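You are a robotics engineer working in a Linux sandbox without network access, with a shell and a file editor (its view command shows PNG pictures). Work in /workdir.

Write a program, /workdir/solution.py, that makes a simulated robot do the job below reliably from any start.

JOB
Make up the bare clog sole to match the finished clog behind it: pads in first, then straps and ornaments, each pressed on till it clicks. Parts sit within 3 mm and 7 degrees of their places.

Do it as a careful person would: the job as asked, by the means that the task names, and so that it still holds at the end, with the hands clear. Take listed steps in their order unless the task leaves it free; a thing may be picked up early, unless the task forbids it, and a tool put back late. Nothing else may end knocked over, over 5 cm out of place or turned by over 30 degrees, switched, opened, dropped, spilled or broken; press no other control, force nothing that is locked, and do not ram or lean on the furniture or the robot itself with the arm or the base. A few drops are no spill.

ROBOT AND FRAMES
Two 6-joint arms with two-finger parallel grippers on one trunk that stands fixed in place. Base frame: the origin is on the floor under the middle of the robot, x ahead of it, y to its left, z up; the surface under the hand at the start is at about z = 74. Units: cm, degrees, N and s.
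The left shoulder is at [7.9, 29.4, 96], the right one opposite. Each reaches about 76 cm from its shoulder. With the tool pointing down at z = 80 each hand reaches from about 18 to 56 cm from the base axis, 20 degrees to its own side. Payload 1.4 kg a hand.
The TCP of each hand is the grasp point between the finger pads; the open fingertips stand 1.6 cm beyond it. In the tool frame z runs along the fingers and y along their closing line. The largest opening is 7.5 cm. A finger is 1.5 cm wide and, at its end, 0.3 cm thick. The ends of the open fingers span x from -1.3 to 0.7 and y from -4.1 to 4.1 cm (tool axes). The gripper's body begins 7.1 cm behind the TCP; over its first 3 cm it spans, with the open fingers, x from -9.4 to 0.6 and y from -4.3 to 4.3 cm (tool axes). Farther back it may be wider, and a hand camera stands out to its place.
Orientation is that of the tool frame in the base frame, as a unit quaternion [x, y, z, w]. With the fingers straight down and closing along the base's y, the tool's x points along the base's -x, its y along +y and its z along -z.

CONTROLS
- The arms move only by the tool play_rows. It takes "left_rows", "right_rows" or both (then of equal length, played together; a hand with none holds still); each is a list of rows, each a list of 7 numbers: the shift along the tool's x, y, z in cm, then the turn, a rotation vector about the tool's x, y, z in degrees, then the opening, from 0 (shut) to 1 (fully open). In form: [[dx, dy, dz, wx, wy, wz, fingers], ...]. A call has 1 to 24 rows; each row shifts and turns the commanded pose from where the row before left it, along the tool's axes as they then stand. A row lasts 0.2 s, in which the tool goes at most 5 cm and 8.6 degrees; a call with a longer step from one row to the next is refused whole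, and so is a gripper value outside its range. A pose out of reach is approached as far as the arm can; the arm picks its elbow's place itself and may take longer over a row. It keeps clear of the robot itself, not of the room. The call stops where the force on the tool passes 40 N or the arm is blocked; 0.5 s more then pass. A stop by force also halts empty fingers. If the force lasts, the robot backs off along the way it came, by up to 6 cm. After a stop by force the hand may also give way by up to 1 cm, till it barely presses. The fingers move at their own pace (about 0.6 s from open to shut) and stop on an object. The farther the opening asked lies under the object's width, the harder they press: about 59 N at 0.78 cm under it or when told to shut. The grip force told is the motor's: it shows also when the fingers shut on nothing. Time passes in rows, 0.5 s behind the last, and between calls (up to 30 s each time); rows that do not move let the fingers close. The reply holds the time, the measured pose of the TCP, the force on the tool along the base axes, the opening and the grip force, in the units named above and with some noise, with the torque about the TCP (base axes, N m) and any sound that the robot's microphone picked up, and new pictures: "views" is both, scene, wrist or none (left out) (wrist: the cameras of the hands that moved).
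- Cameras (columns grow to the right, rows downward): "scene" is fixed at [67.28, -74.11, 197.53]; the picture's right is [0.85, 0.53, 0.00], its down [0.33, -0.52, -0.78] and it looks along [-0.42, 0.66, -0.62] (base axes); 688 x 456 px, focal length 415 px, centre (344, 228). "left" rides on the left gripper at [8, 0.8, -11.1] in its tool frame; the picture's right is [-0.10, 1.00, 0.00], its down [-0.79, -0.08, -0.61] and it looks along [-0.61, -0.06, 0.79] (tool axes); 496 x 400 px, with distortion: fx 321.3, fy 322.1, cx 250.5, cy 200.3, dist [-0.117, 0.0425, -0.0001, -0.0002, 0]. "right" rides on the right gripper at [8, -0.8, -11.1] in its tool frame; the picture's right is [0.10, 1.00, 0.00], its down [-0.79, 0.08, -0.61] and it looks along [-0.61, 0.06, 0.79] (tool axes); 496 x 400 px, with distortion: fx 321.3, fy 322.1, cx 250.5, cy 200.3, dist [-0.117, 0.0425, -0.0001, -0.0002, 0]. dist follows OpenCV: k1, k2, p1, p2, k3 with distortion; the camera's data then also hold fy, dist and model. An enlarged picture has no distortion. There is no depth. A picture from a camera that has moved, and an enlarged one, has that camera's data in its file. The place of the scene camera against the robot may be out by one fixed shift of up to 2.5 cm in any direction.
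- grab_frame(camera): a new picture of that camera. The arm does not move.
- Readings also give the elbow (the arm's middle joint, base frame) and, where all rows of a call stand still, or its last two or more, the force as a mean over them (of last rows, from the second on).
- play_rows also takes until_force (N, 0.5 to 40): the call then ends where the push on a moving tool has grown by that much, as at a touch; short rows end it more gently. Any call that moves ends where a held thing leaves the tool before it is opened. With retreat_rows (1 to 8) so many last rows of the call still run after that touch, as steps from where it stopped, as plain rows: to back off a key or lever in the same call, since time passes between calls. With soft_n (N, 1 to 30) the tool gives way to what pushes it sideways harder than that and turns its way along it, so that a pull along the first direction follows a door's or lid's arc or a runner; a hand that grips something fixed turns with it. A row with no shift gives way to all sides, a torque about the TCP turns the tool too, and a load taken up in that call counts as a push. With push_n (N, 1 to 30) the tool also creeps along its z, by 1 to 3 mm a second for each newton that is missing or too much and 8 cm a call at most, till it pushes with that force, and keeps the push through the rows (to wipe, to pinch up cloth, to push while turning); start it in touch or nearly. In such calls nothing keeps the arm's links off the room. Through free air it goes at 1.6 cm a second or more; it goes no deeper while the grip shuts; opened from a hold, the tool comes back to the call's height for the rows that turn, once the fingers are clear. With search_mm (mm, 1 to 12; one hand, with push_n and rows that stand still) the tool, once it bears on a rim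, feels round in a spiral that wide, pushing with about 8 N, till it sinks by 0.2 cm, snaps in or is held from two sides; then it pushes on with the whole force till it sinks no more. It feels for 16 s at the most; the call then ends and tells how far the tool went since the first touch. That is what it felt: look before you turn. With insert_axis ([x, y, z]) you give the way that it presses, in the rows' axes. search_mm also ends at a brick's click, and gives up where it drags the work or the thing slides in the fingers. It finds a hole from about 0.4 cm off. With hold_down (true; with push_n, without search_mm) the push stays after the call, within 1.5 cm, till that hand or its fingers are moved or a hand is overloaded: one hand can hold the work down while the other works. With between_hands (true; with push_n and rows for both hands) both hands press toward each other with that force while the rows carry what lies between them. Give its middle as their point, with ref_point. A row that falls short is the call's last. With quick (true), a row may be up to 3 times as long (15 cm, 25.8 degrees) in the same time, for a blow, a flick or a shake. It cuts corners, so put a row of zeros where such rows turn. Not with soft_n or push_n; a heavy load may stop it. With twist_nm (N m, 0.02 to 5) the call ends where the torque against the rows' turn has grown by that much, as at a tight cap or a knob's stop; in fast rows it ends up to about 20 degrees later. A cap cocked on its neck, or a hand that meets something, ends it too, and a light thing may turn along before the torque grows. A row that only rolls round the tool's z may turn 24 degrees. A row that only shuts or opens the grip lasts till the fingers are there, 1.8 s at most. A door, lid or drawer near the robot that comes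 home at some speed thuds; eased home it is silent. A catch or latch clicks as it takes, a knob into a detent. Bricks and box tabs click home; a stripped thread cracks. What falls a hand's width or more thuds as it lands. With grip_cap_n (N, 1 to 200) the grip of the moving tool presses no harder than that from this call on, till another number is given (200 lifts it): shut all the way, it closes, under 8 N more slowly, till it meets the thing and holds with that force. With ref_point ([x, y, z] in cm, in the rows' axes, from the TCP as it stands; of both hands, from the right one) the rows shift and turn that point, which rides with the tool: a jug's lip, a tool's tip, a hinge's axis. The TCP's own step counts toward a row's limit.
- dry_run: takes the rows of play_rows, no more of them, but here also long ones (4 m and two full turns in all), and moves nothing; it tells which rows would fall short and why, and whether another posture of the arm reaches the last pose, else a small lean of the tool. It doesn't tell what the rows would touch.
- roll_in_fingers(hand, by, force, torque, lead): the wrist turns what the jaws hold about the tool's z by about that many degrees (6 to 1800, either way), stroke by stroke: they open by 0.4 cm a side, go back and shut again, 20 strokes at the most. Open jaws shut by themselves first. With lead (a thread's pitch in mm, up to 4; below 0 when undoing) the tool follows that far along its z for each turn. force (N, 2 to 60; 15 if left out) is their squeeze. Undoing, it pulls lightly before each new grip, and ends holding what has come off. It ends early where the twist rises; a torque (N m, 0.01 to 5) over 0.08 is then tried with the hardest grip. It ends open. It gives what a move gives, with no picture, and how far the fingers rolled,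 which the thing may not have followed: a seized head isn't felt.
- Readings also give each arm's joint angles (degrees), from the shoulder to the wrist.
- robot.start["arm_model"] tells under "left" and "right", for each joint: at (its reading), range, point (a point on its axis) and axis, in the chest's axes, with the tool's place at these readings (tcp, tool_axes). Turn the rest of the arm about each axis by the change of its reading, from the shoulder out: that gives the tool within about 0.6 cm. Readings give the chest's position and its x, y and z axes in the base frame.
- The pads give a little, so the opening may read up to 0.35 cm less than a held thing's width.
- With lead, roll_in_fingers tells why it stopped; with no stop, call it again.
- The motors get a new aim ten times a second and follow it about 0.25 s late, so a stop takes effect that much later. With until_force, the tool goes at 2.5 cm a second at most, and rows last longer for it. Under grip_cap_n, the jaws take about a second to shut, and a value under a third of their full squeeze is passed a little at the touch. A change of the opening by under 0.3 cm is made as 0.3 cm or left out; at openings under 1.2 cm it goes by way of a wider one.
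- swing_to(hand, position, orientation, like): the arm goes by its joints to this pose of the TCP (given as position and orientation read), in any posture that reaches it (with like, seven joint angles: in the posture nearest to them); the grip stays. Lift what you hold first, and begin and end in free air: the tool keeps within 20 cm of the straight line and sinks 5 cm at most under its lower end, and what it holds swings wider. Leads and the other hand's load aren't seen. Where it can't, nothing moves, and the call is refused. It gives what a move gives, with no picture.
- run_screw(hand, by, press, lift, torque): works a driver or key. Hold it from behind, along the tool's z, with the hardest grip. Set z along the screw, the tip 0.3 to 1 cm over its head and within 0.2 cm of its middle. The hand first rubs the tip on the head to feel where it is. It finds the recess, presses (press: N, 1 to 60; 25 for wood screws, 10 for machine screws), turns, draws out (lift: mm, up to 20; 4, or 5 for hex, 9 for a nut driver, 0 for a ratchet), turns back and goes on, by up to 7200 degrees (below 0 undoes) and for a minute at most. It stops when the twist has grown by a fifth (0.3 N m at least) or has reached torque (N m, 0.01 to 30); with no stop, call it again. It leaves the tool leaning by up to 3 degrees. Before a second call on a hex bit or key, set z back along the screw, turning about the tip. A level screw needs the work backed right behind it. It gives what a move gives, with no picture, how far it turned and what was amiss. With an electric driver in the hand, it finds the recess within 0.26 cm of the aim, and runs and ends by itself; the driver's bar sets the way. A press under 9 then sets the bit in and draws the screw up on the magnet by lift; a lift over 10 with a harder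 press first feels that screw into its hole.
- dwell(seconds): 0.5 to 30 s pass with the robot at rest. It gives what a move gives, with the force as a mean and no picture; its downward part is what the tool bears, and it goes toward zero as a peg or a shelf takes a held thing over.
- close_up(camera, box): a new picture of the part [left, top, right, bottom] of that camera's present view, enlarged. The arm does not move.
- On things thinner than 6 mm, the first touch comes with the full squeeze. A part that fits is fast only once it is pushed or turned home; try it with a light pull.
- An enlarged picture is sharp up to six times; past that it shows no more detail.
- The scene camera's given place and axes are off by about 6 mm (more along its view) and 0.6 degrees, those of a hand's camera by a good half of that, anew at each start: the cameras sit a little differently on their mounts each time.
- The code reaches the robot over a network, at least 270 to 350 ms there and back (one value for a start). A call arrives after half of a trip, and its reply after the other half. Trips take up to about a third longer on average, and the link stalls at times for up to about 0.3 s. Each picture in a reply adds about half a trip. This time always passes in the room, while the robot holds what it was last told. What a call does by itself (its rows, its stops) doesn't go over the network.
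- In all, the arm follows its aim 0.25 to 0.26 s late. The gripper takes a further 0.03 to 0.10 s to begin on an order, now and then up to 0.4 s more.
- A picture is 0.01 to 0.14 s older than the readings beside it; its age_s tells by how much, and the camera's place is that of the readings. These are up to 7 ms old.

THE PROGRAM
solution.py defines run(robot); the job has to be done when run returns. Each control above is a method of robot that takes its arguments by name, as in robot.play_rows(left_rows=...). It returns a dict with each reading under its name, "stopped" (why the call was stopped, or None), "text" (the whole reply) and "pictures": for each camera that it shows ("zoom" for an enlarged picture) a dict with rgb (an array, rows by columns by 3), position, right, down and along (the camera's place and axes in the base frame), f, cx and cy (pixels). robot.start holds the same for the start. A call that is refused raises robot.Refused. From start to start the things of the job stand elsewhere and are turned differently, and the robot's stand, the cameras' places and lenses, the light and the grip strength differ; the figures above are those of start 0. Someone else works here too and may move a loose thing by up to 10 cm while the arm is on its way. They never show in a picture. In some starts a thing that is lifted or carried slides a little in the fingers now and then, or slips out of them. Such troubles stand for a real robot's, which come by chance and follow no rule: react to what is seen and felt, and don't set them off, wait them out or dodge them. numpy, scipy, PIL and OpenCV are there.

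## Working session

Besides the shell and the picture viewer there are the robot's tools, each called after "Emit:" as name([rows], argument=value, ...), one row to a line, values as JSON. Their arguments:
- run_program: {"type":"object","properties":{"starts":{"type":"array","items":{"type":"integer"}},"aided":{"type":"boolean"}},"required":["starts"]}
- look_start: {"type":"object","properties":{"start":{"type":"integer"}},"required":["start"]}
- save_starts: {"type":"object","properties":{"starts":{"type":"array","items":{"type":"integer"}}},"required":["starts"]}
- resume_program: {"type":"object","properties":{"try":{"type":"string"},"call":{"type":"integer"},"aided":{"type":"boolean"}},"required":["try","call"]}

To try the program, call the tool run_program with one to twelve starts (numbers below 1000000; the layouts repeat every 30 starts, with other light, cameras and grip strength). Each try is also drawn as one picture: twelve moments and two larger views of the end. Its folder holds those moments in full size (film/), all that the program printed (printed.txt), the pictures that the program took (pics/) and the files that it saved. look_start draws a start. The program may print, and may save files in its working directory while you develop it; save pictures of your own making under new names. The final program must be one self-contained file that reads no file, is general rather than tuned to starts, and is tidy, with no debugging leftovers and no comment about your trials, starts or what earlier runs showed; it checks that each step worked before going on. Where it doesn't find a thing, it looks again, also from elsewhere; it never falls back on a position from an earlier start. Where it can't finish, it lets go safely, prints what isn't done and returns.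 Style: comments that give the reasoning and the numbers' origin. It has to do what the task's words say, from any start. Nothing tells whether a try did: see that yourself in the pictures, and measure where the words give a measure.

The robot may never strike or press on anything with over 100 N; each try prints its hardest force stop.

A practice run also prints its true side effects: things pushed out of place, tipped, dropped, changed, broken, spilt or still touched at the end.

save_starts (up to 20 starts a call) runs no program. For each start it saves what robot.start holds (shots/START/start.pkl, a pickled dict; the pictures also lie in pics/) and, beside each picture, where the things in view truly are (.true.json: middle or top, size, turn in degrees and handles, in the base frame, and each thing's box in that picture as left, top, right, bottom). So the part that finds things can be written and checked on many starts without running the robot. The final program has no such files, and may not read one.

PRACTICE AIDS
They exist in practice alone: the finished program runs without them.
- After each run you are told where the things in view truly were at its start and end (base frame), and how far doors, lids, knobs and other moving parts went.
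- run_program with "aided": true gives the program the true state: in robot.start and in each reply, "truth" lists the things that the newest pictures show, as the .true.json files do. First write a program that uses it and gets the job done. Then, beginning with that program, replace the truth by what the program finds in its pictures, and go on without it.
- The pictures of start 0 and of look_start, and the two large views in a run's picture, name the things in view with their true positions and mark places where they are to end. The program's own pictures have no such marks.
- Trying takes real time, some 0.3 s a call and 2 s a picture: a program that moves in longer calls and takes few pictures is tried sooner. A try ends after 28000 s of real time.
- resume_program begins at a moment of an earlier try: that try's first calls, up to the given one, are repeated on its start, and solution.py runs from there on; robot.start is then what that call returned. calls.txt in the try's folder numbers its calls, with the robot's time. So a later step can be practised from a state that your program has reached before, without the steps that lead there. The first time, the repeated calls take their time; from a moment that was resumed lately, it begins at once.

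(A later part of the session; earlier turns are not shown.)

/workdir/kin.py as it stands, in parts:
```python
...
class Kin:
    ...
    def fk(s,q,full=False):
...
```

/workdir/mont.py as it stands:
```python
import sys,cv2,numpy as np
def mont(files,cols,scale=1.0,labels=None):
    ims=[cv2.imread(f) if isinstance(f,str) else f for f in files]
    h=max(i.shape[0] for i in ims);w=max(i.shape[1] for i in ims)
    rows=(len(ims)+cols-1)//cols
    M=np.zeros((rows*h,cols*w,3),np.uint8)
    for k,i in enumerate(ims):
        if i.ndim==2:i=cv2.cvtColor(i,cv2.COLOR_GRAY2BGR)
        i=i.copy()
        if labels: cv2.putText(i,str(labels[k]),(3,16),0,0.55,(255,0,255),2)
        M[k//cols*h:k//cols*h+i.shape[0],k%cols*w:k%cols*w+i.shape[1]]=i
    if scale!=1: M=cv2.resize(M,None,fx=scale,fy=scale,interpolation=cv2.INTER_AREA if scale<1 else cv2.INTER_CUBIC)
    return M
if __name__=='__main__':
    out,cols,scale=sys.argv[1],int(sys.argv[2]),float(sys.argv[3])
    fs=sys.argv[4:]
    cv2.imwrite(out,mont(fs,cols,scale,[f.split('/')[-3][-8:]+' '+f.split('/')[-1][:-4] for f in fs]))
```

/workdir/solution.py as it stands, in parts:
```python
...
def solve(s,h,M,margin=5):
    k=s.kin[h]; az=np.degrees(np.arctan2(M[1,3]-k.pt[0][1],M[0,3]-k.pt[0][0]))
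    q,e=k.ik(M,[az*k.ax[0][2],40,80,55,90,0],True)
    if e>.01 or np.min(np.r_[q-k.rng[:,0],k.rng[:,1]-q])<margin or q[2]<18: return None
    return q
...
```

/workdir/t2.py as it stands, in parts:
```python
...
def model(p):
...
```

View /workdir/v/a.png

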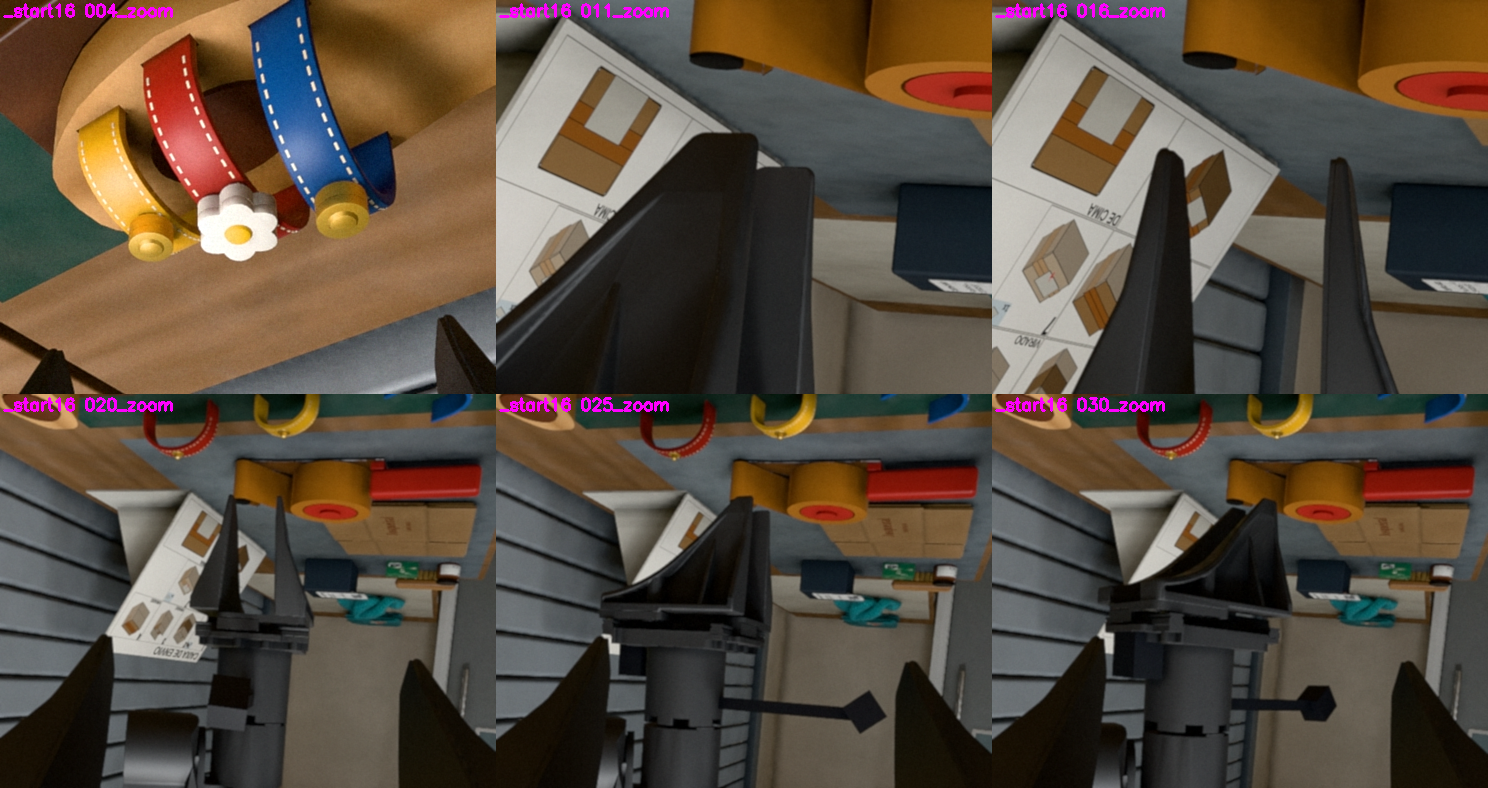

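```bash
cd /workdir; mkdir -p src
cat > src/a_base.py <<'E'
"""Make up a clog: two pads, three straps, three ornaments, each pressed home on the bare sole.

The fits have 0.5 mm of play while the arms are off by a centimetre, so nothing is placed by
dead reckoning. Every part and the sole have a small 3-D model that is fitted to the hand camera's
pictures; part and seat are measured in the same picture and the difference is steered to zero.
Units are cm, degrees and newtons. A pose is a 4 x 4 matrix.
"""
import cv2
import numpy as np
from scipy.spatial.transform import Rotation

# ----------------------------------------------------------------------------- geometry


def rot(vector):
    """Rotation matrix of a rotation vector in degrees."""
    return cv2.Rodrigues(np.radians(np.asarray(vector, float)))[0]


def rotvec(matrix):
    return Rotation.from_matrix(matrix[:3, :3]).as_rotvec(degrees=True)


def pose(matrix=None, place=(0, 0, 0)):
    out = np.eye(4)
    if matrix is not None:
        out[:3, :3] = matrix[:3, :3]
    out[:3, 3] = place
    return out


def shift(x=0.0, y=0.0, z=0.0):
    return pose(None, (x, y, z))


def turn(x=0.0, y=0.0, z=0.0):
    return pose(rot((x, y, z)))


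def step(six):
    """Pose from a shift and a rotation vector, the order of a row of play_rows."""
    return pose(rot(six[3:]), six[:3])


def unstep(matrix):
    return np.r_[matrix[:3, 3], rotvec(matrix)]


def inv(matrix):
    return pose(matrix[:3, :3].T, -matrix[:3, :3].T @ matrix[:3, 3])


def apply(matrix, points):
    return np.asarray(points, float) @ matrix[:3, :3].T + matrix[:3, 3]


def unit(vectors):
    return vectors / (np.linalg.norm(vectors, axis=-1, keepdims=True) + 1e-12)


def heading(matrix, axis=0):
    """Direction of one of a pose's axes, seen from above."""
    return np.degrees(np.arctan2(matrix[1, axis], matrix[0, axis]))


def lean(matrix):
    """Angle between a pose's z and the vertical."""
    return np.degrees(np.arccos(np.clip(matrix[2, 2], -1, 1)))


def wrap(angle, period=360.0):
    return (angle + period / 2) % period - period / 2


def nearest_rotation(matrix):
    u, _, v = np.linalg.svd(matrix)
    return u @ v


def along_line(points, gap):
    """Points about `gap` apart on a polyline, with its direction at each."""
    points = np.asarray(points, float)
    pieces = np.diff(points, axis=0)
    ends = np.r_[0, np.cumsum(np.linalg.norm(pieces, axis=1))]
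    count = max(1, round(ends[-1] / gap))
    at = (np.arange(count) + 0.5) * ends[-1] / count
    i = np.searchsorted(ends, at) - 1
    return points[i] + pieces[i] * ((at - ends[i]) / np.diff(ends)[i])[:, None], unit(pieces[i])


def ellipse(a, b, count=48):
    angle = np.linspace(0, 2 * np.pi, count, endpoint=False)
    return np.c_[a * np.cos(angle), b * np.sin(angle)]


E
cat > src/b_vision.py <<'E'
# ----------------------------------------------------------------------------- pictures


class View:
    """One picture with its lens. Points are given in the camera's frame (right, down, along)."""

    def __init__(self, picture):
        self.rgb = cv2.GaussianBlur(picture["rgb"].astype(np.float32), (0, 0), 0.6)
        self.focal = np.array([picture["f"], picture.get("fy", picture["f"])])
        self.centre = np.array([picture["cx"], picture["cy"]])
        self.k1, self.k2 = picture["dist"][:2] if "dist" in picture else (0.0, 0.0)
        self.size = np.array(self.rgb.shape[1::-1])
        self.dots = None

    def project(self, points):
        flat = points[..., :2] / np.maximum(points[..., 2:], 1.0)
        r2 = np.minimum((flat ** 2).sum(-1, keepdims=True), 1.5)   # the lens model ends at the corners
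        return self.centre + self.focal * flat * (1 + self.k1 * r2 + self.k2 * r2 ** 2)

    def rays(self, pixels):
        seen = flat = (np.asarray(pixels, float) - self.centre) / self.focal
        for _ in range(6):
            r2 = (flat ** 2).sum(-1, keepdims=True)
            flat = seen / (1 + self.k1 * r2 + self.k2 * r2 ** 2)
        return np.concatenate([flat, np.ones_like(flat[..., :1])], -1)

    def holds(self, pixels, margin=4):
        return ((pixels > margin) & (pixels < self.size - 1 - margin)).all(-1)

    def blank(self):
        return np.zeros(self.rgb.shape[:2], np.uint8)

    def bright_dots(self):
        """Centres of the small pale specks in the picture: the straps' stitches."""
        if self.dots is None:
            pale = self.rgb.min(2)
            speck = cv2.morphologyEx(pale, cv2.MORPH_TOPHAT, np.ones((13, 13)))
            half = cv2.dilate(speck, np.ones((7, 7))) / 2
            _, labels, stats, _ = cv2.connectedComponentsWithStats(((speck > half) & (half > 8)).astype(np.uint8))
            weight = (speck - half + 1).ravel()
            sums = [np.bincount(labels.ravel(), weight * k)[1:]
                    for k in (*np.indices(pale.shape).reshape(2, -1)[::-1], 1)]
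            sized = (stats[1:, 4] >= 3) & (stats[1:, 4] < 300)
            self.dots = (np.c_[sums[0], sums[1]] / sums[2][:, None])[sized]
        return self.dots


def sample(image, pixels):
    """Bilinear samples of an image at an array of pixels of any shape."""
    if pixels.size == 0:
        return np.zeros(pixels.shape[:-1] + image.shape[2:], image.dtype)
    grid = pixels.astype(np.float32).reshape(-1, pixels.shape[-2], 2)
    out = cv2.remap(image, grid, None, cv2.INTER_LINEAR, borderMode=cv2.BORDER_REPLICATE)
    return out.reshape(pixels.shape[:-1] + image.shape[2:])


def likeness(colour, rgb):
    """How much pixels look like a material, 0 to 1.

    The tests use differences over the sum of the channels, which shade and exposure leave alone;
    each limit lies about midway between the material and the mat or wood that it is seen against.
    """
    r, g, b = np.moveaxis(rgb, -1, 0)
    total = r + g + b + 30
    warm, sunny = (r - g) / total, (g - b) / total
    if colour == "mat":
        margin = np.minimum(-warm - 0.035, sunny + 0.035)
    elif colour == "wood":
        margin = np.minimum(np.minimum(warm - 0.015, sunny - 0.02), (total - 230) / 1500)
    elif colour == "pad":
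        margin = np.minimum(warm - 0.09, warm - sunny - 0.04)
    elif colour == "red":
        margin = np.minimum(warm - 0.16, warm - sunny - 0.15)
    elif colour == "blue":
        margin = np.minimum(-sunny - 0.07, -warm - sunny - 0.13)
    elif colour == "yellow":
        margin = np.minimum(sunny - 0.08, warm + 0.01)
    elif colour == "white":
        margin = np.minimum((np.minimum(r, b) - 165) / 600, 0.06 - np.abs(warm + sunny))
    return 1 / (1 + np.exp(np.clip(-50 * margin, -30, 30)))


def find_edges(view, pixels, normals, reach, colour, plain=False):
    """Where, along each outward normal, the material ends: offsets in pixels, and which were found.

    A plain edge is one where the material only has to get darker (a rim of the wooden sole).
    Colour picks the edge; its place is the peak of the plain gradient, which has no bias.
    """
    offsets = np.arange(-reach - 3, reach + 3.01, 0.5)
    line = pixels[:, None] + normals[:, None] * offsets[None, :, None]
    sideways = normals[:, None, ::-1] * (1, -1)
    strip = sum(sample(view.rgb, line + k * sideways) for k in (-1, 0, 1)) / 3
    alike, fall = likeness(colour, strip), strip[:, 4:-8] - strip[:, 8:-4]
    if plain:
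        slope, trust = fall.sum(2) / 1.7, alike[:, :-12]
    else:
        slope, trust = np.linalg.norm(fall, axis=2), np.clip(alike[:, :-12] - alike[:, 12:], 0, 1)
    offsets, i = offsets[6:-6], np.arange(len(pixels))
    best = np.sqrt(np.maximum(slope, 0)) * trust * np.exp(-0.5 * (offsets / reach) ** 2)
    k = np.clip(best.argmax(1), 1, len(offsets) - 2)
    trusted = trust[i, k] > 0.3
    for _ in range(3):
        k = np.clip(k + np.sign(slope[i, k + 1] - slope[i, k - 1]).astype(int)
                    * (np.maximum(slope[i, k + 1], slope[i, k - 1]) > slope[i, k]), 1, len(offsets) - 2)
    before, peak, after = slope[i, k - 1], slope[i, k], slope[i, k + 1]
    fraction = np.clip(0.5 * (before - after) / np.minimum(before - 2 * peak + after, -1e-6), -1, 1)
    return offsets[k] + 0.5 * fraction, trusted & (peak > 6) & (peak >= before) & (peak >= after)


class Solid:
    """A closed surface through a stack of rings, for outlines and for what it hides."""

    def __init__(self, rings):
        rings = np.asarray(rings, float)
        caps = np.repeat(rings.mean(1, keepdims=True), rings.shape[1], 1)
        rings = np.concatenate([caps[:1], rings, caps[-1:]])
        self.points = rings.reshape(-1, 3)
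        here = np.arange(len(self.points)).reshape(rings.shape[:2])
        beside = np.roll(here, -1, 1)
        self.faces = np.stack([here[:-1], beside[:-1], beside[1:], here[1:]], -1).reshape(-1, 4)
        corners = self.points[self.faces]
        self.middles = corners.mean(1)
        normals = np.cross(corners[:, 2] - corners[:, 0], corners[:, 3] - corners[:, 1])
        self.normals = unit(normals) * np.sign((normals * self.middles).sum())
        face = here[:-1]
        # Each edge: its two points, then the two faces that meet in it.
        self.edges = np.concatenate([
            np.stack([here[1:-1], beside[1:-1], face[:-1], face[1:]], -1).reshape(-1, 4),
            np.stack([here[1:-2], here[2:-1], face[1:-1], np.roll(face, 1, 1)[1:-1]], -1).reshape(-1, 4)])

    @classmethod
    def prism(cls, outline, levels):
        """An outline drawn up through (height, scale) levels."""
        return cls([np.c_[outline * scale, np.full(len(outline), z)] for z, scale in levels])

    def facing(self, seen_at):
        return ((self.middles - inv(seen_at)[:3, 3]) * self.normals).sum(1) < 0

    def paint(self, view, seen_at, mask):
        pixels = np.round(view.project(apply(seen_at, self.points)) * 16).astype(np.int32)
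        for corners in pixels[self.faces[self.facing(seen_at)]]:
            cv2.fillConvexPoly(mask, corners, 1, cv2.LINE_8, 4)
        return mask

    def outline(self, view, seen_at):
        """Points on the outline every 5 pixels: on the solid, in the picture, and their outward normals."""
        facing = self.facing(seen_at)
        edges = self.edges[facing[self.edges[:, 2]] != facing[self.edges[:, 3]]]
        pixels = view.project(apply(seen_at, self.points))
        pieces = pixels[edges[:, 1]] - pixels[edges[:, 0]]
        ends = np.r_[0, np.cumsum(np.linalg.norm(pieces, axis=1))]
        at = np.arange(1, ends[-1], np.clip(ends[-1] / 60, 1, 5))
        i = np.searchsorted(ends, at) - 1
        share = ((at - ends[i]) / np.diff(ends)[i])[:, None]
        edges = edges[i]
        points = self.points[edges[:, 0]] * (1 - share) + self.points[edges[:, 1]] * share
        pixels = view.project(apply(seen_at, points))
        bulge = points + 0.01 * (self.normals[edges[:, 2]] + self.normals[edges[:, 3]])
        normals = unit(pieces[i])[:, ::-1] * (1, -1)
        normals *= np.sign(((view.project(apply(seen_at, bulge)) - pixels) * normals).sum(1))[:, None]
        return points, pixels, normals


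class Cues:
    """What a picture says about a model: points on it, each seen so far off along a direction."""

    def __init__(self, view, hidden, reach):
        self.view, self.hidden, self.reach = view, hidden, reach
        self.rows, self.wanted = [], 0

    def in_sight(self, pixels):
        return self.view.holds(pixels) & (sample(self.hidden, pixels) == 0)

    def edges(self, points, pixels, normals, colour, plain=False, noise=1.0):
        keep = self.in_sight(pixels)
        if keep.any():
            points, pixels, normals = points[keep], pixels[keep], normals[keep]
            offsets, found = find_edges(self.view, pixels, normals, self.reach, colour, plain)
            self.add(points[found], (pixels + normals * offsets[:, None])[found], normals[found], noise)
            self.wanted += len(points)

    def outline(self, solid, seen_at, colour, noise=1.0):
        points, pixels, normals = solid.outline(self.view, seen_at)
        outer = sample(solid.paint(self.view, seen_at, self.view.blank()), pixels + 2.5 * normals) == 0
        self.edges(points[outer], pixels[outer], normals[outer], colour, noise=noise)

    def rim(self, points, outward, seen_at, colour, plain=True, noise=1.0):
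        """An edge of a level face; `outward` lies in the face and points away from its material."""
        pixels = self.view.project(apply(seen_at, points))
        ahead = self.view.project(apply(seen_at, points + 0.01 * np.cross(outward, (0, 0, 1)))) - pixels
        normals = unit(ahead)[:, ::-1] * (1, -1)
        beyond = self.view.project(apply(seen_at, points + 0.01 * outward)) - pixels
        self.edges(points, pixels, normals * np.sign((normals * beyond).sum(1))[:, None], colour, plain, noise)

    def dots(self, points):
        """Stitches, as (points, pixels): each takes the nearest speck, and fixes both image axes."""
        points, pixels = points
        specks = self.view.bright_dots()
        keep = self.in_sight(pixels)
        if len(specks) and keep.any():
            gaps = np.linalg.norm(pixels[keep, None] - specks, axis=2)
            near = gaps.min(1) < self.reach
            for axis in np.eye(2):
                self.add(points[keep][near], specks[gaps.argmin(1)[near]], np.tile(axis, (near.sum(), 1)), 0.35)
            self.wanted += 2 * keep.sum()

    def add(self, points, pixels, normals, noise):
        self.rows.append(np.c_[points, pixels, normals, np.full(len(points), noise)])


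class Fit:
    """A model's pose in the camera's frame, refined on a picture from a guess.

    `spread` says how far the guess may be off, as a step in the model's axes; it keeps whatever the
    picture can't tell near the guess. `score` is the share of the visible features that were found
    where the result puts them, and `count` their number.
    """

    def __init__(self, model, view, guess, spread, reaches, hidden=None, start=None):
        self.pose = guess if start is None else start
        self.score, self.count = 0.0, 0
        hidden = view.blank() if hidden is None else hidden
        stiffness = 1 / np.asarray(spread, float) ** 2
        for reach in reaches:
            cues = Cues(view, hidden, reach)
            model.look_for(cues, self.pose)
            rows = np.concatenate(cues.rows + [np.zeros((0, 8))])
            if len(rows) < 10:
                self.score, self.count = 0.0, 0
                return
            points, pixels, normals, noise = rows[:, :3], rows[:, 3:5], rows[:, 5:7], rows[:, 7]
            for _ in range(4):
                seen = apply(self.pose, points)
                miss = ((view.project(seen) - pixels) * normals).sum(1)
                pull = normals * view.focal / seen[:, 2:]
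                pull = np.c_[pull, -(pull * seen[:, :2]).sum(1) / seen[:, 2]] @ self.pose[:3, :3]
                slopes = np.c_[pull, np.radians(np.cross(points, pull))]
                # Cauchy weights drop false edges; a wide search makes all of them less certain.
                scale = max(0.6, reach / 4)
                weight = 1 / (1 + (miss / scale) ** 2) / (noise * scale * 2) ** 2
                self.information = slopes.T * weight @ slopes + np.diag(stiffness)
                drift = unstep(inv(guess) @ self.pose)
                change = np.linalg.solve(self.information, slopes.T @ (weight * miss) + stiffness * drift)
                self.pose = self.pose @ step(-change)
            self.count = int((np.abs(miss) < 1.3).sum())
            self.score = self.count / cues.wanted


E
cat > src/c_models.py <<'E'
# ----------------------------------------------------------------------------- the clog
# All sizes were measured by fitting these same models to close-ups taken from several sides.

BENCH_Z = 74.0
SOLE_HEIGHT = 3.4
# The sole's frame lies in its flat top, x towards the toe.
SOLE_OUTLINE = np.array([
    (12.68, 0.26), (12.58, 1.45), (12.27, 2.17), (11.71, 2.75), (10.44, 3.56), (9.06, 4.15), (7.7, 4.47),
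    (4.93, 4.84), (3.64, 4.68), (1.89, 4.31), (-1.39, 3.42), (-3.0, 3.03), (-5.34, 3.04), (-6.94, 2.97),
    (-8.53, 2.83), (-10.45, 2.31), (-11.28, 1.94), (-12.01, 1.41), (-12.33, 0.79), (-12.43, -0.1),
    (-12.34, -0.99), (-11.96, -1.68), (-11.33, -2.16), (-9.78, -2.83), (-8.74, -3.16), (-7.46, -3.36),
    (-6.17, -3.49), (-2.97, -3.65), (-0.24, -4.23), (1.63, -4.57), (3.31, -4.81), (5.0, -4.9),
    (7.54, -4.34), (8.97, -3.91), (10.58, -3.1), (11.79, -2.21), (12.24, -1.68), (12.58, -0.97)])
PLAY = 0.05          # between a part and the wall of its slot or recess


def level_rim(outline, z, gap, hole=False):
    """Points along a closed anticlockwise outline, and at each the direction away from the material."""
    points, ahead = along_line(np.vstack([outline, outline[:1]]), gap)
    outward = ahead[:, ::-1] * ((-1, 1) if hole else (1, -1))
    return np.c_[points, np.full(len(points), z)], np.c_[outward, np.zeros(len(points))]


class Part:
    """A loose part. Its frame lies in the middle of its underside, z up."""

    def __init__(self, name, colour, solid, seat, symmetry):
        self.name, self.colour, self.solid = name, colour, solid
        self.seat = seat              # its place in the sole's frame
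        self.symmetry = symmetry      # the turn about z after which it looks the same (0: any)
        self.height = solid.points[:, 2].max()
        self.pose = None              # where it was last seen, in the base frame
        self.seated = False

    def paint(self, view, seen_at, mask):
        return self.solid.paint(view, seen_at, mask)

    def look_for(self, cues, seen_at):
        cues.outline(self.solid, seen_at, self.colour)


class Pad(Part):
    def __init__(self, name, length, width, x, y):
        self.edge = ellipse(length / 2, width / 2)
        self.width, self.length = width, length
        self.depth = 0.6
        super().__init__(name, "pad", Solid.prism(self.edge, [(0, 1), (0.8, 1)]), shift(x, y, -self.depth), 180)

    def holes(self):
        return [self.edge + PLAY * unit(self.edge) + self.seat[:2, 3]]


class Strap(Part):
    """A rigid arch, 2 wide (x) and 0.4 thick: two straight legs under half a superellipse."""

    def __init__(self, colour, half_span, leg, rise, x, y):
        self.half_span, self.leg, self.rise = half_span, leg, rise
        self.width, self.depth = 2.0, 1.2
        middle, outward = self.arch(np.linspace(0, 180, 25))
        middle = np.vstack([(half_span, 0), (half_span, 0.12), middle, (-half_span, 0.12), (-half_span, 0)])
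        outward = np.vstack([(1, 0), (1, 0), outward, (-1, 0), (-1, 0)])
        section = np.array([(1, .155), (.955, .2), (-.955, .2), (-1, .155),
                            (-1, -.155), (-.955, -.2), (.955, -.2), (1, -.155)])
        taper = np.r_[0.5, np.ones(len(middle) - 2), 0.5]      # the feet are chamfered
        rings = [np.c_[section[:, 0], m + k * section[:, 1:] * o] for m, o, k in zip(middle, outward, taper)]
        super().__init__(colour + " strap", colour, Solid(rings), shift(x, y, -self.depth), 180)
        self.stud = Solid.prism(ellipse(0.3, 0.3, 16), [(self.height, 1), (self.height + 0.55, 1)])
        # Two rows of 25 stitches, 0.75 to either side and evenly spread over the arch's angle.
        middle, outward = self.arch(90 + 7.2 * np.arange(-12, 13))
        self.stitches = np.vstack([np.c_[np.full(25, side), middle + 0.22 * outward] for side in (-0.752, 0.752)])
        self.stitch_normals = np.tile(np.c_[np.zeros(25), outward], (2, 1))

    def arch(self, angles):
        """Points (y, z) on the arch's middle line, and its outward normals."""
        circle = np.c_[np.cos(np.radians(angles)), np.sin(np.radians(angles))]
        power, radii = 2.2, (self.half_span, self.rise)
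        curve = np.sign(circle) * np.abs(circle) ** (2 / power)
        return curve * radii + (0, self.leg), unit(np.sign(curve) * np.abs(curve) ** (power - 1) / radii)

    def holes(self):
        corners = np.array([(1, 1), (-1, 1), (-1, -1), (1, -1)]) * (1 + PLAY, 0.2 + PLAY)
        return [corners + self.seat[:2, 3] + (0, side * self.half_span) for side in (-1, 1)]

    def paint(self, view, seen_at, mask):
        return self.stud.paint(view, seen_at, super().paint(view, seen_at, mask))

    def look_for(self, cues, seen_at):
        super().look_for(cues, seen_at)
        seen = apply(seen_at, self.stitches)
        # Stitches count once the outline has settled, if they face the camera and show as separate specks.
        if cues.reach <= 4 and cues.view.focal[0] / seen_at[2, 3] > 22:
            facing = (unit(seen) * (self.stitch_normals @ seen_at[:3, :3].T)).sum(1) < -0.3
            cues.dots((self.stitches[facing], cues.view.project(seen[facing])))


class Ornament(Part):
    """A button 0.8 high with a low dome on top and a socket for a strap's stud below."""

    def __init__(self, name, colour, edge, symmetry):
        self.edge, self.depth = edge, 0.5
        self.width = np.ptp(edge[:, 1])
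        super().__init__(name, colour, Solid.prism(edge, [(0, 1), (0.8, 1)]), None, symmetry)
        self.top = level_rim(edge, 0.8, 0.08)
        self.strap = None

    def look_for(self, cues, seen_at):
        cues.rim(*self.top, seen_at, self.colour)


def make_parts():
    """The pads, the straps from the lowest to the highest, and the ornaments."""
    angle = np.linspace(0, 2 * np.pi, 72, endpoint=False)
    petals = ellipse(1, 1, 72) * (1.02 + 0.33 * np.abs(np.cos(3 * angle)))[:, None]
    pads = [Pad("long pad", 6.2, 4.0, 5.343, 0.087), Pad("round pad", 5.0, 4.2, -7.885, -0.212)]
    straps = [Strap("yellow", 2.983, 1.53, 2.14, 8.746, 0.16), Strap("red", 3.995, 1.57, 3.175, 4.944, 0.0),
              Strap("blue", 3.365, 1.68, 4.25, 1.144, -0.22)]
    ornaments = [Ornament("brass ornament", "yellow", ellipse(0.8, 0.8, 32), 0) for _ in range(2)]
    return pads, straps, ornaments + [Ornament("flower ornament", "white", petals, 60)]


class Sole:
    """The sole with whatever is already seated on it."""

    def __init__(self, parts):
        self.parts = parts
        self.pose = None
        self.outline = level_rim(SOLE_OUTLINE, 0, 0.4)
        self.rims = {part: [np.concatenate(k) for k in zip(*(level_rim(h, 0, 0.25, True) for h in part.holes()))]
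                     for part in parts if not isinstance(part, Ornament)}

    def look_for(self, cues, seen_at):
        others = cues.hidden
        covered = cues.view.blank()
        for part in self.parts:
            if part.seated and not isinstance(part, Pad):
                part.paint(cues.view, seen_at @ part.seat, covered)
        cues.hidden = others | cv2.dilate(covered, np.ones((7, 7)))
        cues.rim(*self.outline, seen_at, "wood", noise=1.5)
        for part, rim in self.rims.items():
            if not part.seated:
                cues.rim(*rim, seen_at, "wood")
        cues.hidden = others

    def stencil(self, cell):
        """The sole from above, `cell` cm to a pixel: where it is bright wood, and the area that counts."""
        half = round(15 / cell)
        wood = np.zeros((2 * half + 1, 2 * half + 1), np.uint8)
        cv2.fillPoly(wood, [np.round(SOLE_OUTLINE / cell + half).astype(np.int32)], 1)
        area = cv2.dilate(wood, cv2.getStructuringElement(cv2.MORPH_ELLIPSE, (round(4 / cell) | 1,) * 2))
        return wood, area


def bird_view(view, camera, z, corner, size, cell):
    """Pixels of a grid on the level plane at height z (x along columns, y along rows), and which are seen."""
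    x, y = np.meshgrid(corner[0] + cell * np.arange(size[0]), corner[1] + cell * np.arange(size[1]))
    seen = apply(inv(camera), np.stack([x, y, np.full_like(x, z)], -1))
    pixels = view.project(seen)
    return pixels, view.holds(pixels, 1) & (np.linalg.norm(seen[..., :2], axis=-1) < 1.2 * seen[..., 2])


def search_sole(sole, view, camera, hidden):
    """Find the sole anywhere in a picture: match its shape from above, then fit the best matches."""
    cell, corner = 0.5, np.array([0.0, -45.0])
    pixels, seen = bird_view(view, camera, BENCH_Z + SOLE_HEIGHT, corner, (200, 230), cell)
    seen = (seen & (sample(hidden, pixels) == 0)).astype(np.float32)
    colours = sample(view.rgb, pixels)
    wood = likeness("wood", colours) * seen
    inner, area = sole.stencil(cell)
    half, matches = len(inner) // 2, []
    for yaw in range(0, 360, 6):
        spin = cv2.getRotationMatrix2D((half, half), -yaw, 1)
        inside, ring = (cv2.warpAffine(m.astype(np.float32), spin, m.shape) for m in (inner, area - inner))
        # Wood inside counts for it; anything else inside, and wood in the ring around, against it.
        match = (cv2.matchTemplate(2 * wood - seen, inside, cv2.TM_CCORR)
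                 - 1.5 * cv2.matchTemplate(wood, ring, cv2.TM_CCORR))
        for _ in range(2):
            _, value, _, spot = cv2.minMaxLoc(match)
            matches.append((value, yaw, corner + cell * (np.array(spot) + half)))
            cv2.circle(match, spot, 16, -1e9, -1)
    best, tried = None, []
    for _, yaw, spot in sorted(matches, key=lambda m: -m[0]):
        if any(abs(wrap(yaw - a)) < 15 and np.linalg.norm(spot - b) < 4 for a, b in tried):
            continue
        tried.append((yaw, spot))
        guess = inv(camera) @ shift(*spot, BENCH_Z + SOLE_HEIGHT) @ turn(z=yaw)
        fit = Fit(sole, view, guess, (3, 3, 1.5, 3, 3, 10), (12, 8, 6, 4, 3, 2), hidden)
        if best is None or fit.count * fit.score > best.count * best.score:
            best = fit
        if best.score > 0.75 and best.count > 120 or len(tried) == 8:
            break
    return best


E
cat > lib.py <<'E'
import glob as _g
for _f in sorted(_g.glob('/workdir/src/*.py')): exec(compile(open(_f).read(),_f,'exec'),globals())
import pickle,json,time,sys
from mont import mont
np.set_printoptions(suppress=True,linewidth=200,precision=3)
def load(run): return pickle.load(open(f'/workdir/runs/{run}/log.pkl','rb'))
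def camT(p): return pose(nearest_rotation(np.array([p['right'],p['down'],p['along']]).T),p['position'])
def bgr(i): return np.ascontiguousarray(np.clip(i[...,::-1],0,255).astype(np.uint8))
def overlay(view,model,M,hidden=None,im=None,reach=2):
    im=bgr(view.rgb) if im is None else im; c=Cues(view,view.blank() if hidden is None else hidden,reach); model.look_for(c,M)
    if c.rows:
        R=np.concatenate(c.rows); u=view.project(apply(M,R[:,:3])); miss=abs(((u-R[:,3:5])*R[:,5:7]).sum(1))
        for q,m in zip(u,miss): cv2.circle(im,(int(q[0]*16),int(q[1]*16)),14,(0,255,0) if m<1.3 else (255,0,255),-1,cv2.LINE_AA,4)
    return im
E
cat > t9.py <<'E'
from lib import *
P=sum(make_parts(),[]); sole=Sole(P); out={}; bad=[]
for run in('008_start11','008_start12','008_start17'):
    L=load(run); rows=[]; t0=time.time()
    for i,e in enumerate(L['log']):
        if e.get('tag')=='sole':
            v=View(e['pic']); C=camT(e['pic']); r,g,b=np.moveaxis(v.rgb,-1,0)
            hid=cv2.dilate(cv2.morphologyEx(((v.rgb.max(2)<110)&(g-r<10)&(r-b<25)).astype(np.uint8),cv2.MORPH_OPEN,np.ones((7,7))),np.ones((5,5)))
            f=search_sole(sole,v,C,hid); W=C@f.pose
            if f.score<.7: bad.append(overlay(v,sole,f.pose,hid)); print(run,i,f.score,f.count,W[:3,3])
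            else: rows.append(dict(h=e['h'],r=e['r'],C=C,M=f.pose,info=f.information,W=W,go=L['log'][i-1],score=f.score))
    print(run,len(rows),np.mean([r['score'] for r in rows]),time.time()-t0)
    for h in('left','right'):
        X=np.array([unstep(r['W']) for r in rows if r['h']==h]); print(h,X.mean(0),X.std(0))
    out[run]=(L['start'],rows)
pickle.dump(out,open('cal.pkl','wb'))
if bad: cv2.imwrite('v/a.png',mont(bad[:12],4,.8))
E
python3 t9.py
```

```text
008_start11 26 0.4282115869017632 170 [41.53   9.509 78.596]
008_start11 44 0.4855072463768116 67 [ 81.101 -25.721  77.717]
008_start11 49 0.5789473684210527 121 [ 82.422 -27.789  78.128]
008_start11 53 0.37626262626262624 149 [41.756 11.189 77.254]
008_start11 55 0.3677581863979849 146 [72.596 22.021 77.225]
008_start11 59 0.40168539325842695 143 [41.061 10.696 78.262]
008_start11 63 0.3721518987341772 147 [40.503  9.685 78.535]
008_start11 69 0.4563758389261745 136 [ 72.751 -28.044  78.418]
008_start11 73 0.3524804177545692 135 [74.609 38.511 78.423]
008_start11 75 0.4507936507936508 142 [75.881 36.361 78.161]
008_start11 77 0.411214953271028 132 [57.441 52.633 77.773]
008_start11 33 0.9913097006284632 5.74737024307251
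left [ 42.889  10.414  77.246  -0.381  -0.683 -86.021] [0.204 0.15  0.094 0.476 0.394 0.218]
right [ 42.442  10.717  77.879  -0.046  -0.724 -84.074] [0.33  0.323 0.321 0.164 0.392 0.174]
008_start12 4 0.39615384615384613 103 [64.32  -8.635 78.037]
008_start12 16 0.41046831955922863 149 [48.186 15.985 77.272]
008_start12 20 0.43073047858942065 171 [72.665 32.035 77.062]
008_start12 22 0.3951048951048951 113 [47.396 17.09  78.066]
008_start12 24 0.4662756598240469 159 [47.836 16.593 77.254]
008_start12 36 0.44836272040302266 178 [48.051 16.466 77.326]
008_start12 38 0.990659441506724 4.69668436050415
left [ 49.079  16.239  76.682  -2.862   2.577 -73.72 ] [0.177 0.344 0.406 0.444 0.86  0.372]
right [ 49.448  17.407  78.516   1.959  -0.365 -71.804] [0.182 0.172 0.19  0.137 0.314 0.169]
008_start17 22 0.4817708333333333 185 [43.827  8.55  77.701]
008_start17 43 0.990604880195755 3.519364356994629
left [  44.64     7.866   77.307   -0.737    1.345 -107.171] [0.429 0.27  0.182 0.444 0.71  0.166]
right [  44.595    7.022   77.378   -1.043    1.707 -106.611] [0.14  0.14  0.118 0.197 0.312 0.247]
```

```bash
cd /workdir; cat > t10.py <<'E'
from lib import *
from kin import Kin,J
from scipy.optimize import least_squares
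D=pickle.load(open('cal.pkl','rb'))
def torques(k,q):
    M,Jm,P,A=k.fk(q,True); g=np.array([0,0,-9.81])
    ms=[(1.2,(P[1]+P[2])/2,2),(.4,P[2],2),(.85,(P[2]+P[3])/2,3),(.46,(P[3]+P[4])/2,4),(.35,(P[4]+P[5])/2,5),(.8,apply(M,[-4.3,0,-10]),6)]
    return np.array([sum(m*A[j]@np.cross((c-P[j])/100,g) for m,c,n in ms if n>j) for j in range(6)])
for run,(start,rows) in D.items():
    K={h:Kin(start,h) for h in('left','right')}
    for r in rows:
        k=K[r['h']]; r['q']=r['go']['qm']; r['tau']=torques(k,r['q']); r['dir']=np.sign(r['go']['qc']-r['go']['q0'])
    mount={h:np.mean([inv(K[h].fk(r['q']))@r['C'] for r in rows if r['h']==h],0) for h in K}
    for h in K: mount[h][:3,:3]=nearest_rotation(mount[h][:3,:3])
    print(run, [unstep(m) for m in mount.values()])
    for name,sig in(('offs',[3,0,0,0,0]),('offs+flex',[3,.3,0,0,0]),('+dirlash',[3,.3,.5,0,0]),('+gravlash',[3,.3,0,.5,0]),('offs+gravlash',[3,0,0,.5,0]),('all',[3,.3,.5,.5,0]),('all+gain',[3,.3,.5,.5,.02])):
        S=np.r_[np.repeat(sig,6),[.3]*3,[.4]*3]
        def res(x,pr=False):
            So=shift(*x[:2],77.4)@turn(z=x[2]); o=[];raw=[]
            for r in rows:
                z=(x[3:39] if r['h']=='left' else x[39:])*S
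                q=r['q']+z[:6]+z[6:12]*r['tau']+z[12:18]*r['dir']+z[18:24]*np.tanh(r['tau']/.05)+z[24:30]*(r['q']-[0,40,70,60,90,0])
                C=K[r['h']].fk(q)@mount[r['h']]@step(z[30:]); e=unstep(inv(r['M'])@inv(C)@So); raw.append(e); o.append(e/[.05,.05,.05,.2,.2,.1])
            if pr: return np.array(raw)
            return np.r_[np.concatenate(o),x[3:]]
        W=np.mean([unstep(r['W']) for r in rows],0)
        s=least_squares(res,np.r_[W[0],W[1],W[5],np.zeros(72)],max_nfev=8)
        print('  ',name,np.sqrt((res(s.x,True)**2).mean(0)),s.x[:3])
        if name in('all',):
            for z in(s.x[3:39]*S,s.x[39:]*S): print(np.round(z.reshape(6,6)[[0,1,2,3,5]],2))
E
python3 t10.py
```

```text
008_start11 [array([  8.022,   0.825, -11.04 , -28.373, -31.358,  91.754]), array([  8.074,  -0.752, -11.155, -30.466, -27.671,  81.112])]
   offs [0.084 0.065 0.055 0.179 0.202 0.196] [ 42.546  11.295 -83.858]
   offs+flex [0.078 0.065 0.045 0.184 0.192 0.195] [ 42.538  11.427 -83.751]
   +dirlash [0.066 0.047 0.042 0.172 0.163 0.14 ] [ 42.626  11.327 -83.895]
   +gravlash [0.07  0.062 0.045 0.185 0.188 0.193] [ 42.556  11.447 -83.754]
   offs+gravlash [0.076 0.064 0.05  0.183 0.197 0.193] [ 42.605  11.283 -83.908]
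   all [0.053 0.045 0.043 0.17  0.159 0.139] [ 42.634  11.337 -83.916]
[[-0.65 -0.44  1.36 -0.65  0.35  1.31]
 [ 0.    0.02 -0.05  0.11 -0.23  0.  ]
 [-0.17 -0.02 -0.02 -0.06 -0.1  -0.05]
 [-0.   -0.01  0.04  0.23  0.06  0.04]
 [ 0.08  0.39 -0.39  0.28  0.28  0.15]]
[[-0.13  0.28 -1.5   0.09 -0.76  0.04]
 [ 0.    0.03  0.22  0.29 -0.13  0.  ]
 [-0.09  0.01  0.1   0.09 -0.04 -0.06]
 [-0.    0.01 -0.04  0.   -0.04  0.22]
 [ 0.19  0.12  0.66 -0.63  0.27  0.11]]
   all+gain [0.051 0.044 0.039 0.158 0.145 0.126] [ 42.759  11.42  -83.812]
008_start12 [array([  8.002,   0.829, -11.044, -28.469, -31.344,  91.804]), array([  8.063,  -0.712, -11.153, -30.605, -27.729,  81.141])]
   offs [0.097 0.075 0.065 0.165 0.165 0.153] [ 50.343  14.754 -73.506]
   offs+flex [0.095 0.072 0.056 0.157 0.159 0.153] [ 50.372  14.851 -73.454]
   +dirlash [0.047 0.041 0.043 0.133 0.128 0.084] [ 50.427  14.769 -73.592]
   +gravlash [0.095 0.072 0.057 0.16  0.158 0.152] [ 50.38   14.837 -73.468]
   offs+gravlash [0.096 0.073 0.062 0.179 0.165 0.151] [ 50.381  14.706 -73.553]
   all [0.047 0.041 0.043 0.134 0.123 0.083] [ 50.425  14.786 -73.575]
[[ 2.48 -0.2  -0.8  -2.63  2.34  2.11]
 [ 0.    0.03  0.07  0.31 -0.11 -0.  ]
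 [-0.14 -0.01 -0.01 -0.04 -0.08 -0.04]
 [-0.   -0.01 -0.02 -0.12  0.02 -0.15]
 [ 0.06  0.15 -0.31 -0.03  0.34  0.19]]
[[-2.67  0.55  2.04  0.77 -0.59 -0.7 ]
 [-0.   -0.03 -0.21  0.32 -0.17 -0.01]
 [-0.15 -0.06 -0.02 -0.01 -0.09 -0.07]
 [-0.    0.02  0.06  0.02  0.02 -0.39]
 [ 0.12 -0.17 -0.02 -0.4   0.02 -0.05]]
   all+gain [0.045 0.036 0.037 0.124 0.123 0.08 ] [ 50.472  14.959 -73.446]
008_start17 [array([  8.052,   0.841, -11.052, -28.445, -31.33 ,  91.793]), array([  8.099,  -0.803, -11.16 , -30.617, -27.712,  81.14 ])]
   offs [0.07  0.073 0.054 0.131 0.146 0.152] [  44.874    7.177 -105.576]
   offs+flex [0.068 0.073 0.049 0.129 0.145 0.153] [  44.814    7.21  -105.522]
   +dirlash [0.049 0.043 0.041 0.106 0.126 0.114] [  44.937    7.211 -105.489]
   +gravlash [0.064 0.072 0.048 0.123 0.142 0.148] [  44.798    7.206 -105.552]
   offs+gravlash [0.067 0.072 0.052 0.118 0.149 0.15 ] [  44.885    7.14  -105.636]
   all [0.044 0.041 0.041 0.105 0.129 0.11 ] [  44.94     7.207 -105.523]
[[ 0.09 -0.4   0.58 -1.49  0.55  1.97]
 [-0.    0.04 -0.05  0.18 -0.09  0.01]
 [-0.1  -0.06 -0.03 -0.06 -0.1  -0.07]
 [-0.   -0.01  0.02  0.24  0.01  0.38]
 [-0.58 -0.05 -0.17 -0.28 -0.13  0.14]]
[[ 0.24 -0.41  0.44 -1.03  1.05 -1.19]
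 [ 0.    0.02 -0.01  0.11 -0.09 -0.01]
 [-0.16 -0.03  0.01 -0.03 -0.09 -0.03]
 [-0.   -0.01  0.01 -0.03  0.09 -0.3 ]
 [ 0.3  -0.15 -0.03 -0.13 -0.03 -0.2 ]]
   all+gain [0.044 0.039 0.039 0.105 0.12  0.108] [  45.012    7.217 -105.525]
```

```bash
cd /workdir; ls; ls src runs; wc -l src/* *.py
```

```text
ba.pkl
cal.pkl
devlib.py
exp.py
kin.py
lib.py
mont.py
pics
runs
shots
solution.py
src
start0
straps.pkl
t1.py
t10.py
t2.py
t3.py
t4.py
t5.py
t6.py
t7.py
t8.py
t9.py
tab.py
u.py
v
runs:
002_start1
004_start5
005_start5
006_start5
007_start2
007_start4
008_start11
008_start12
008_start17
009_start16

src:
a_base.py
b_vision.py
c_models.py
   95 src/a_base.py
  248 src/b_vision.py
  193 src/c_models.py
   59 devlib.py
   18 exp.py
   47 kin.py
   14 lib.py
   17 mont.py
  124 solution.py
   11 t1.py
   30 t10.py
   58 t2.py
   17 t3.py
   99 t4.py
   32 t5.py
   31 t6.py
    7 t7.py
   16 t8.py
   17 t9.py
   13 tab.py
   36 u.py
 1182 total
```

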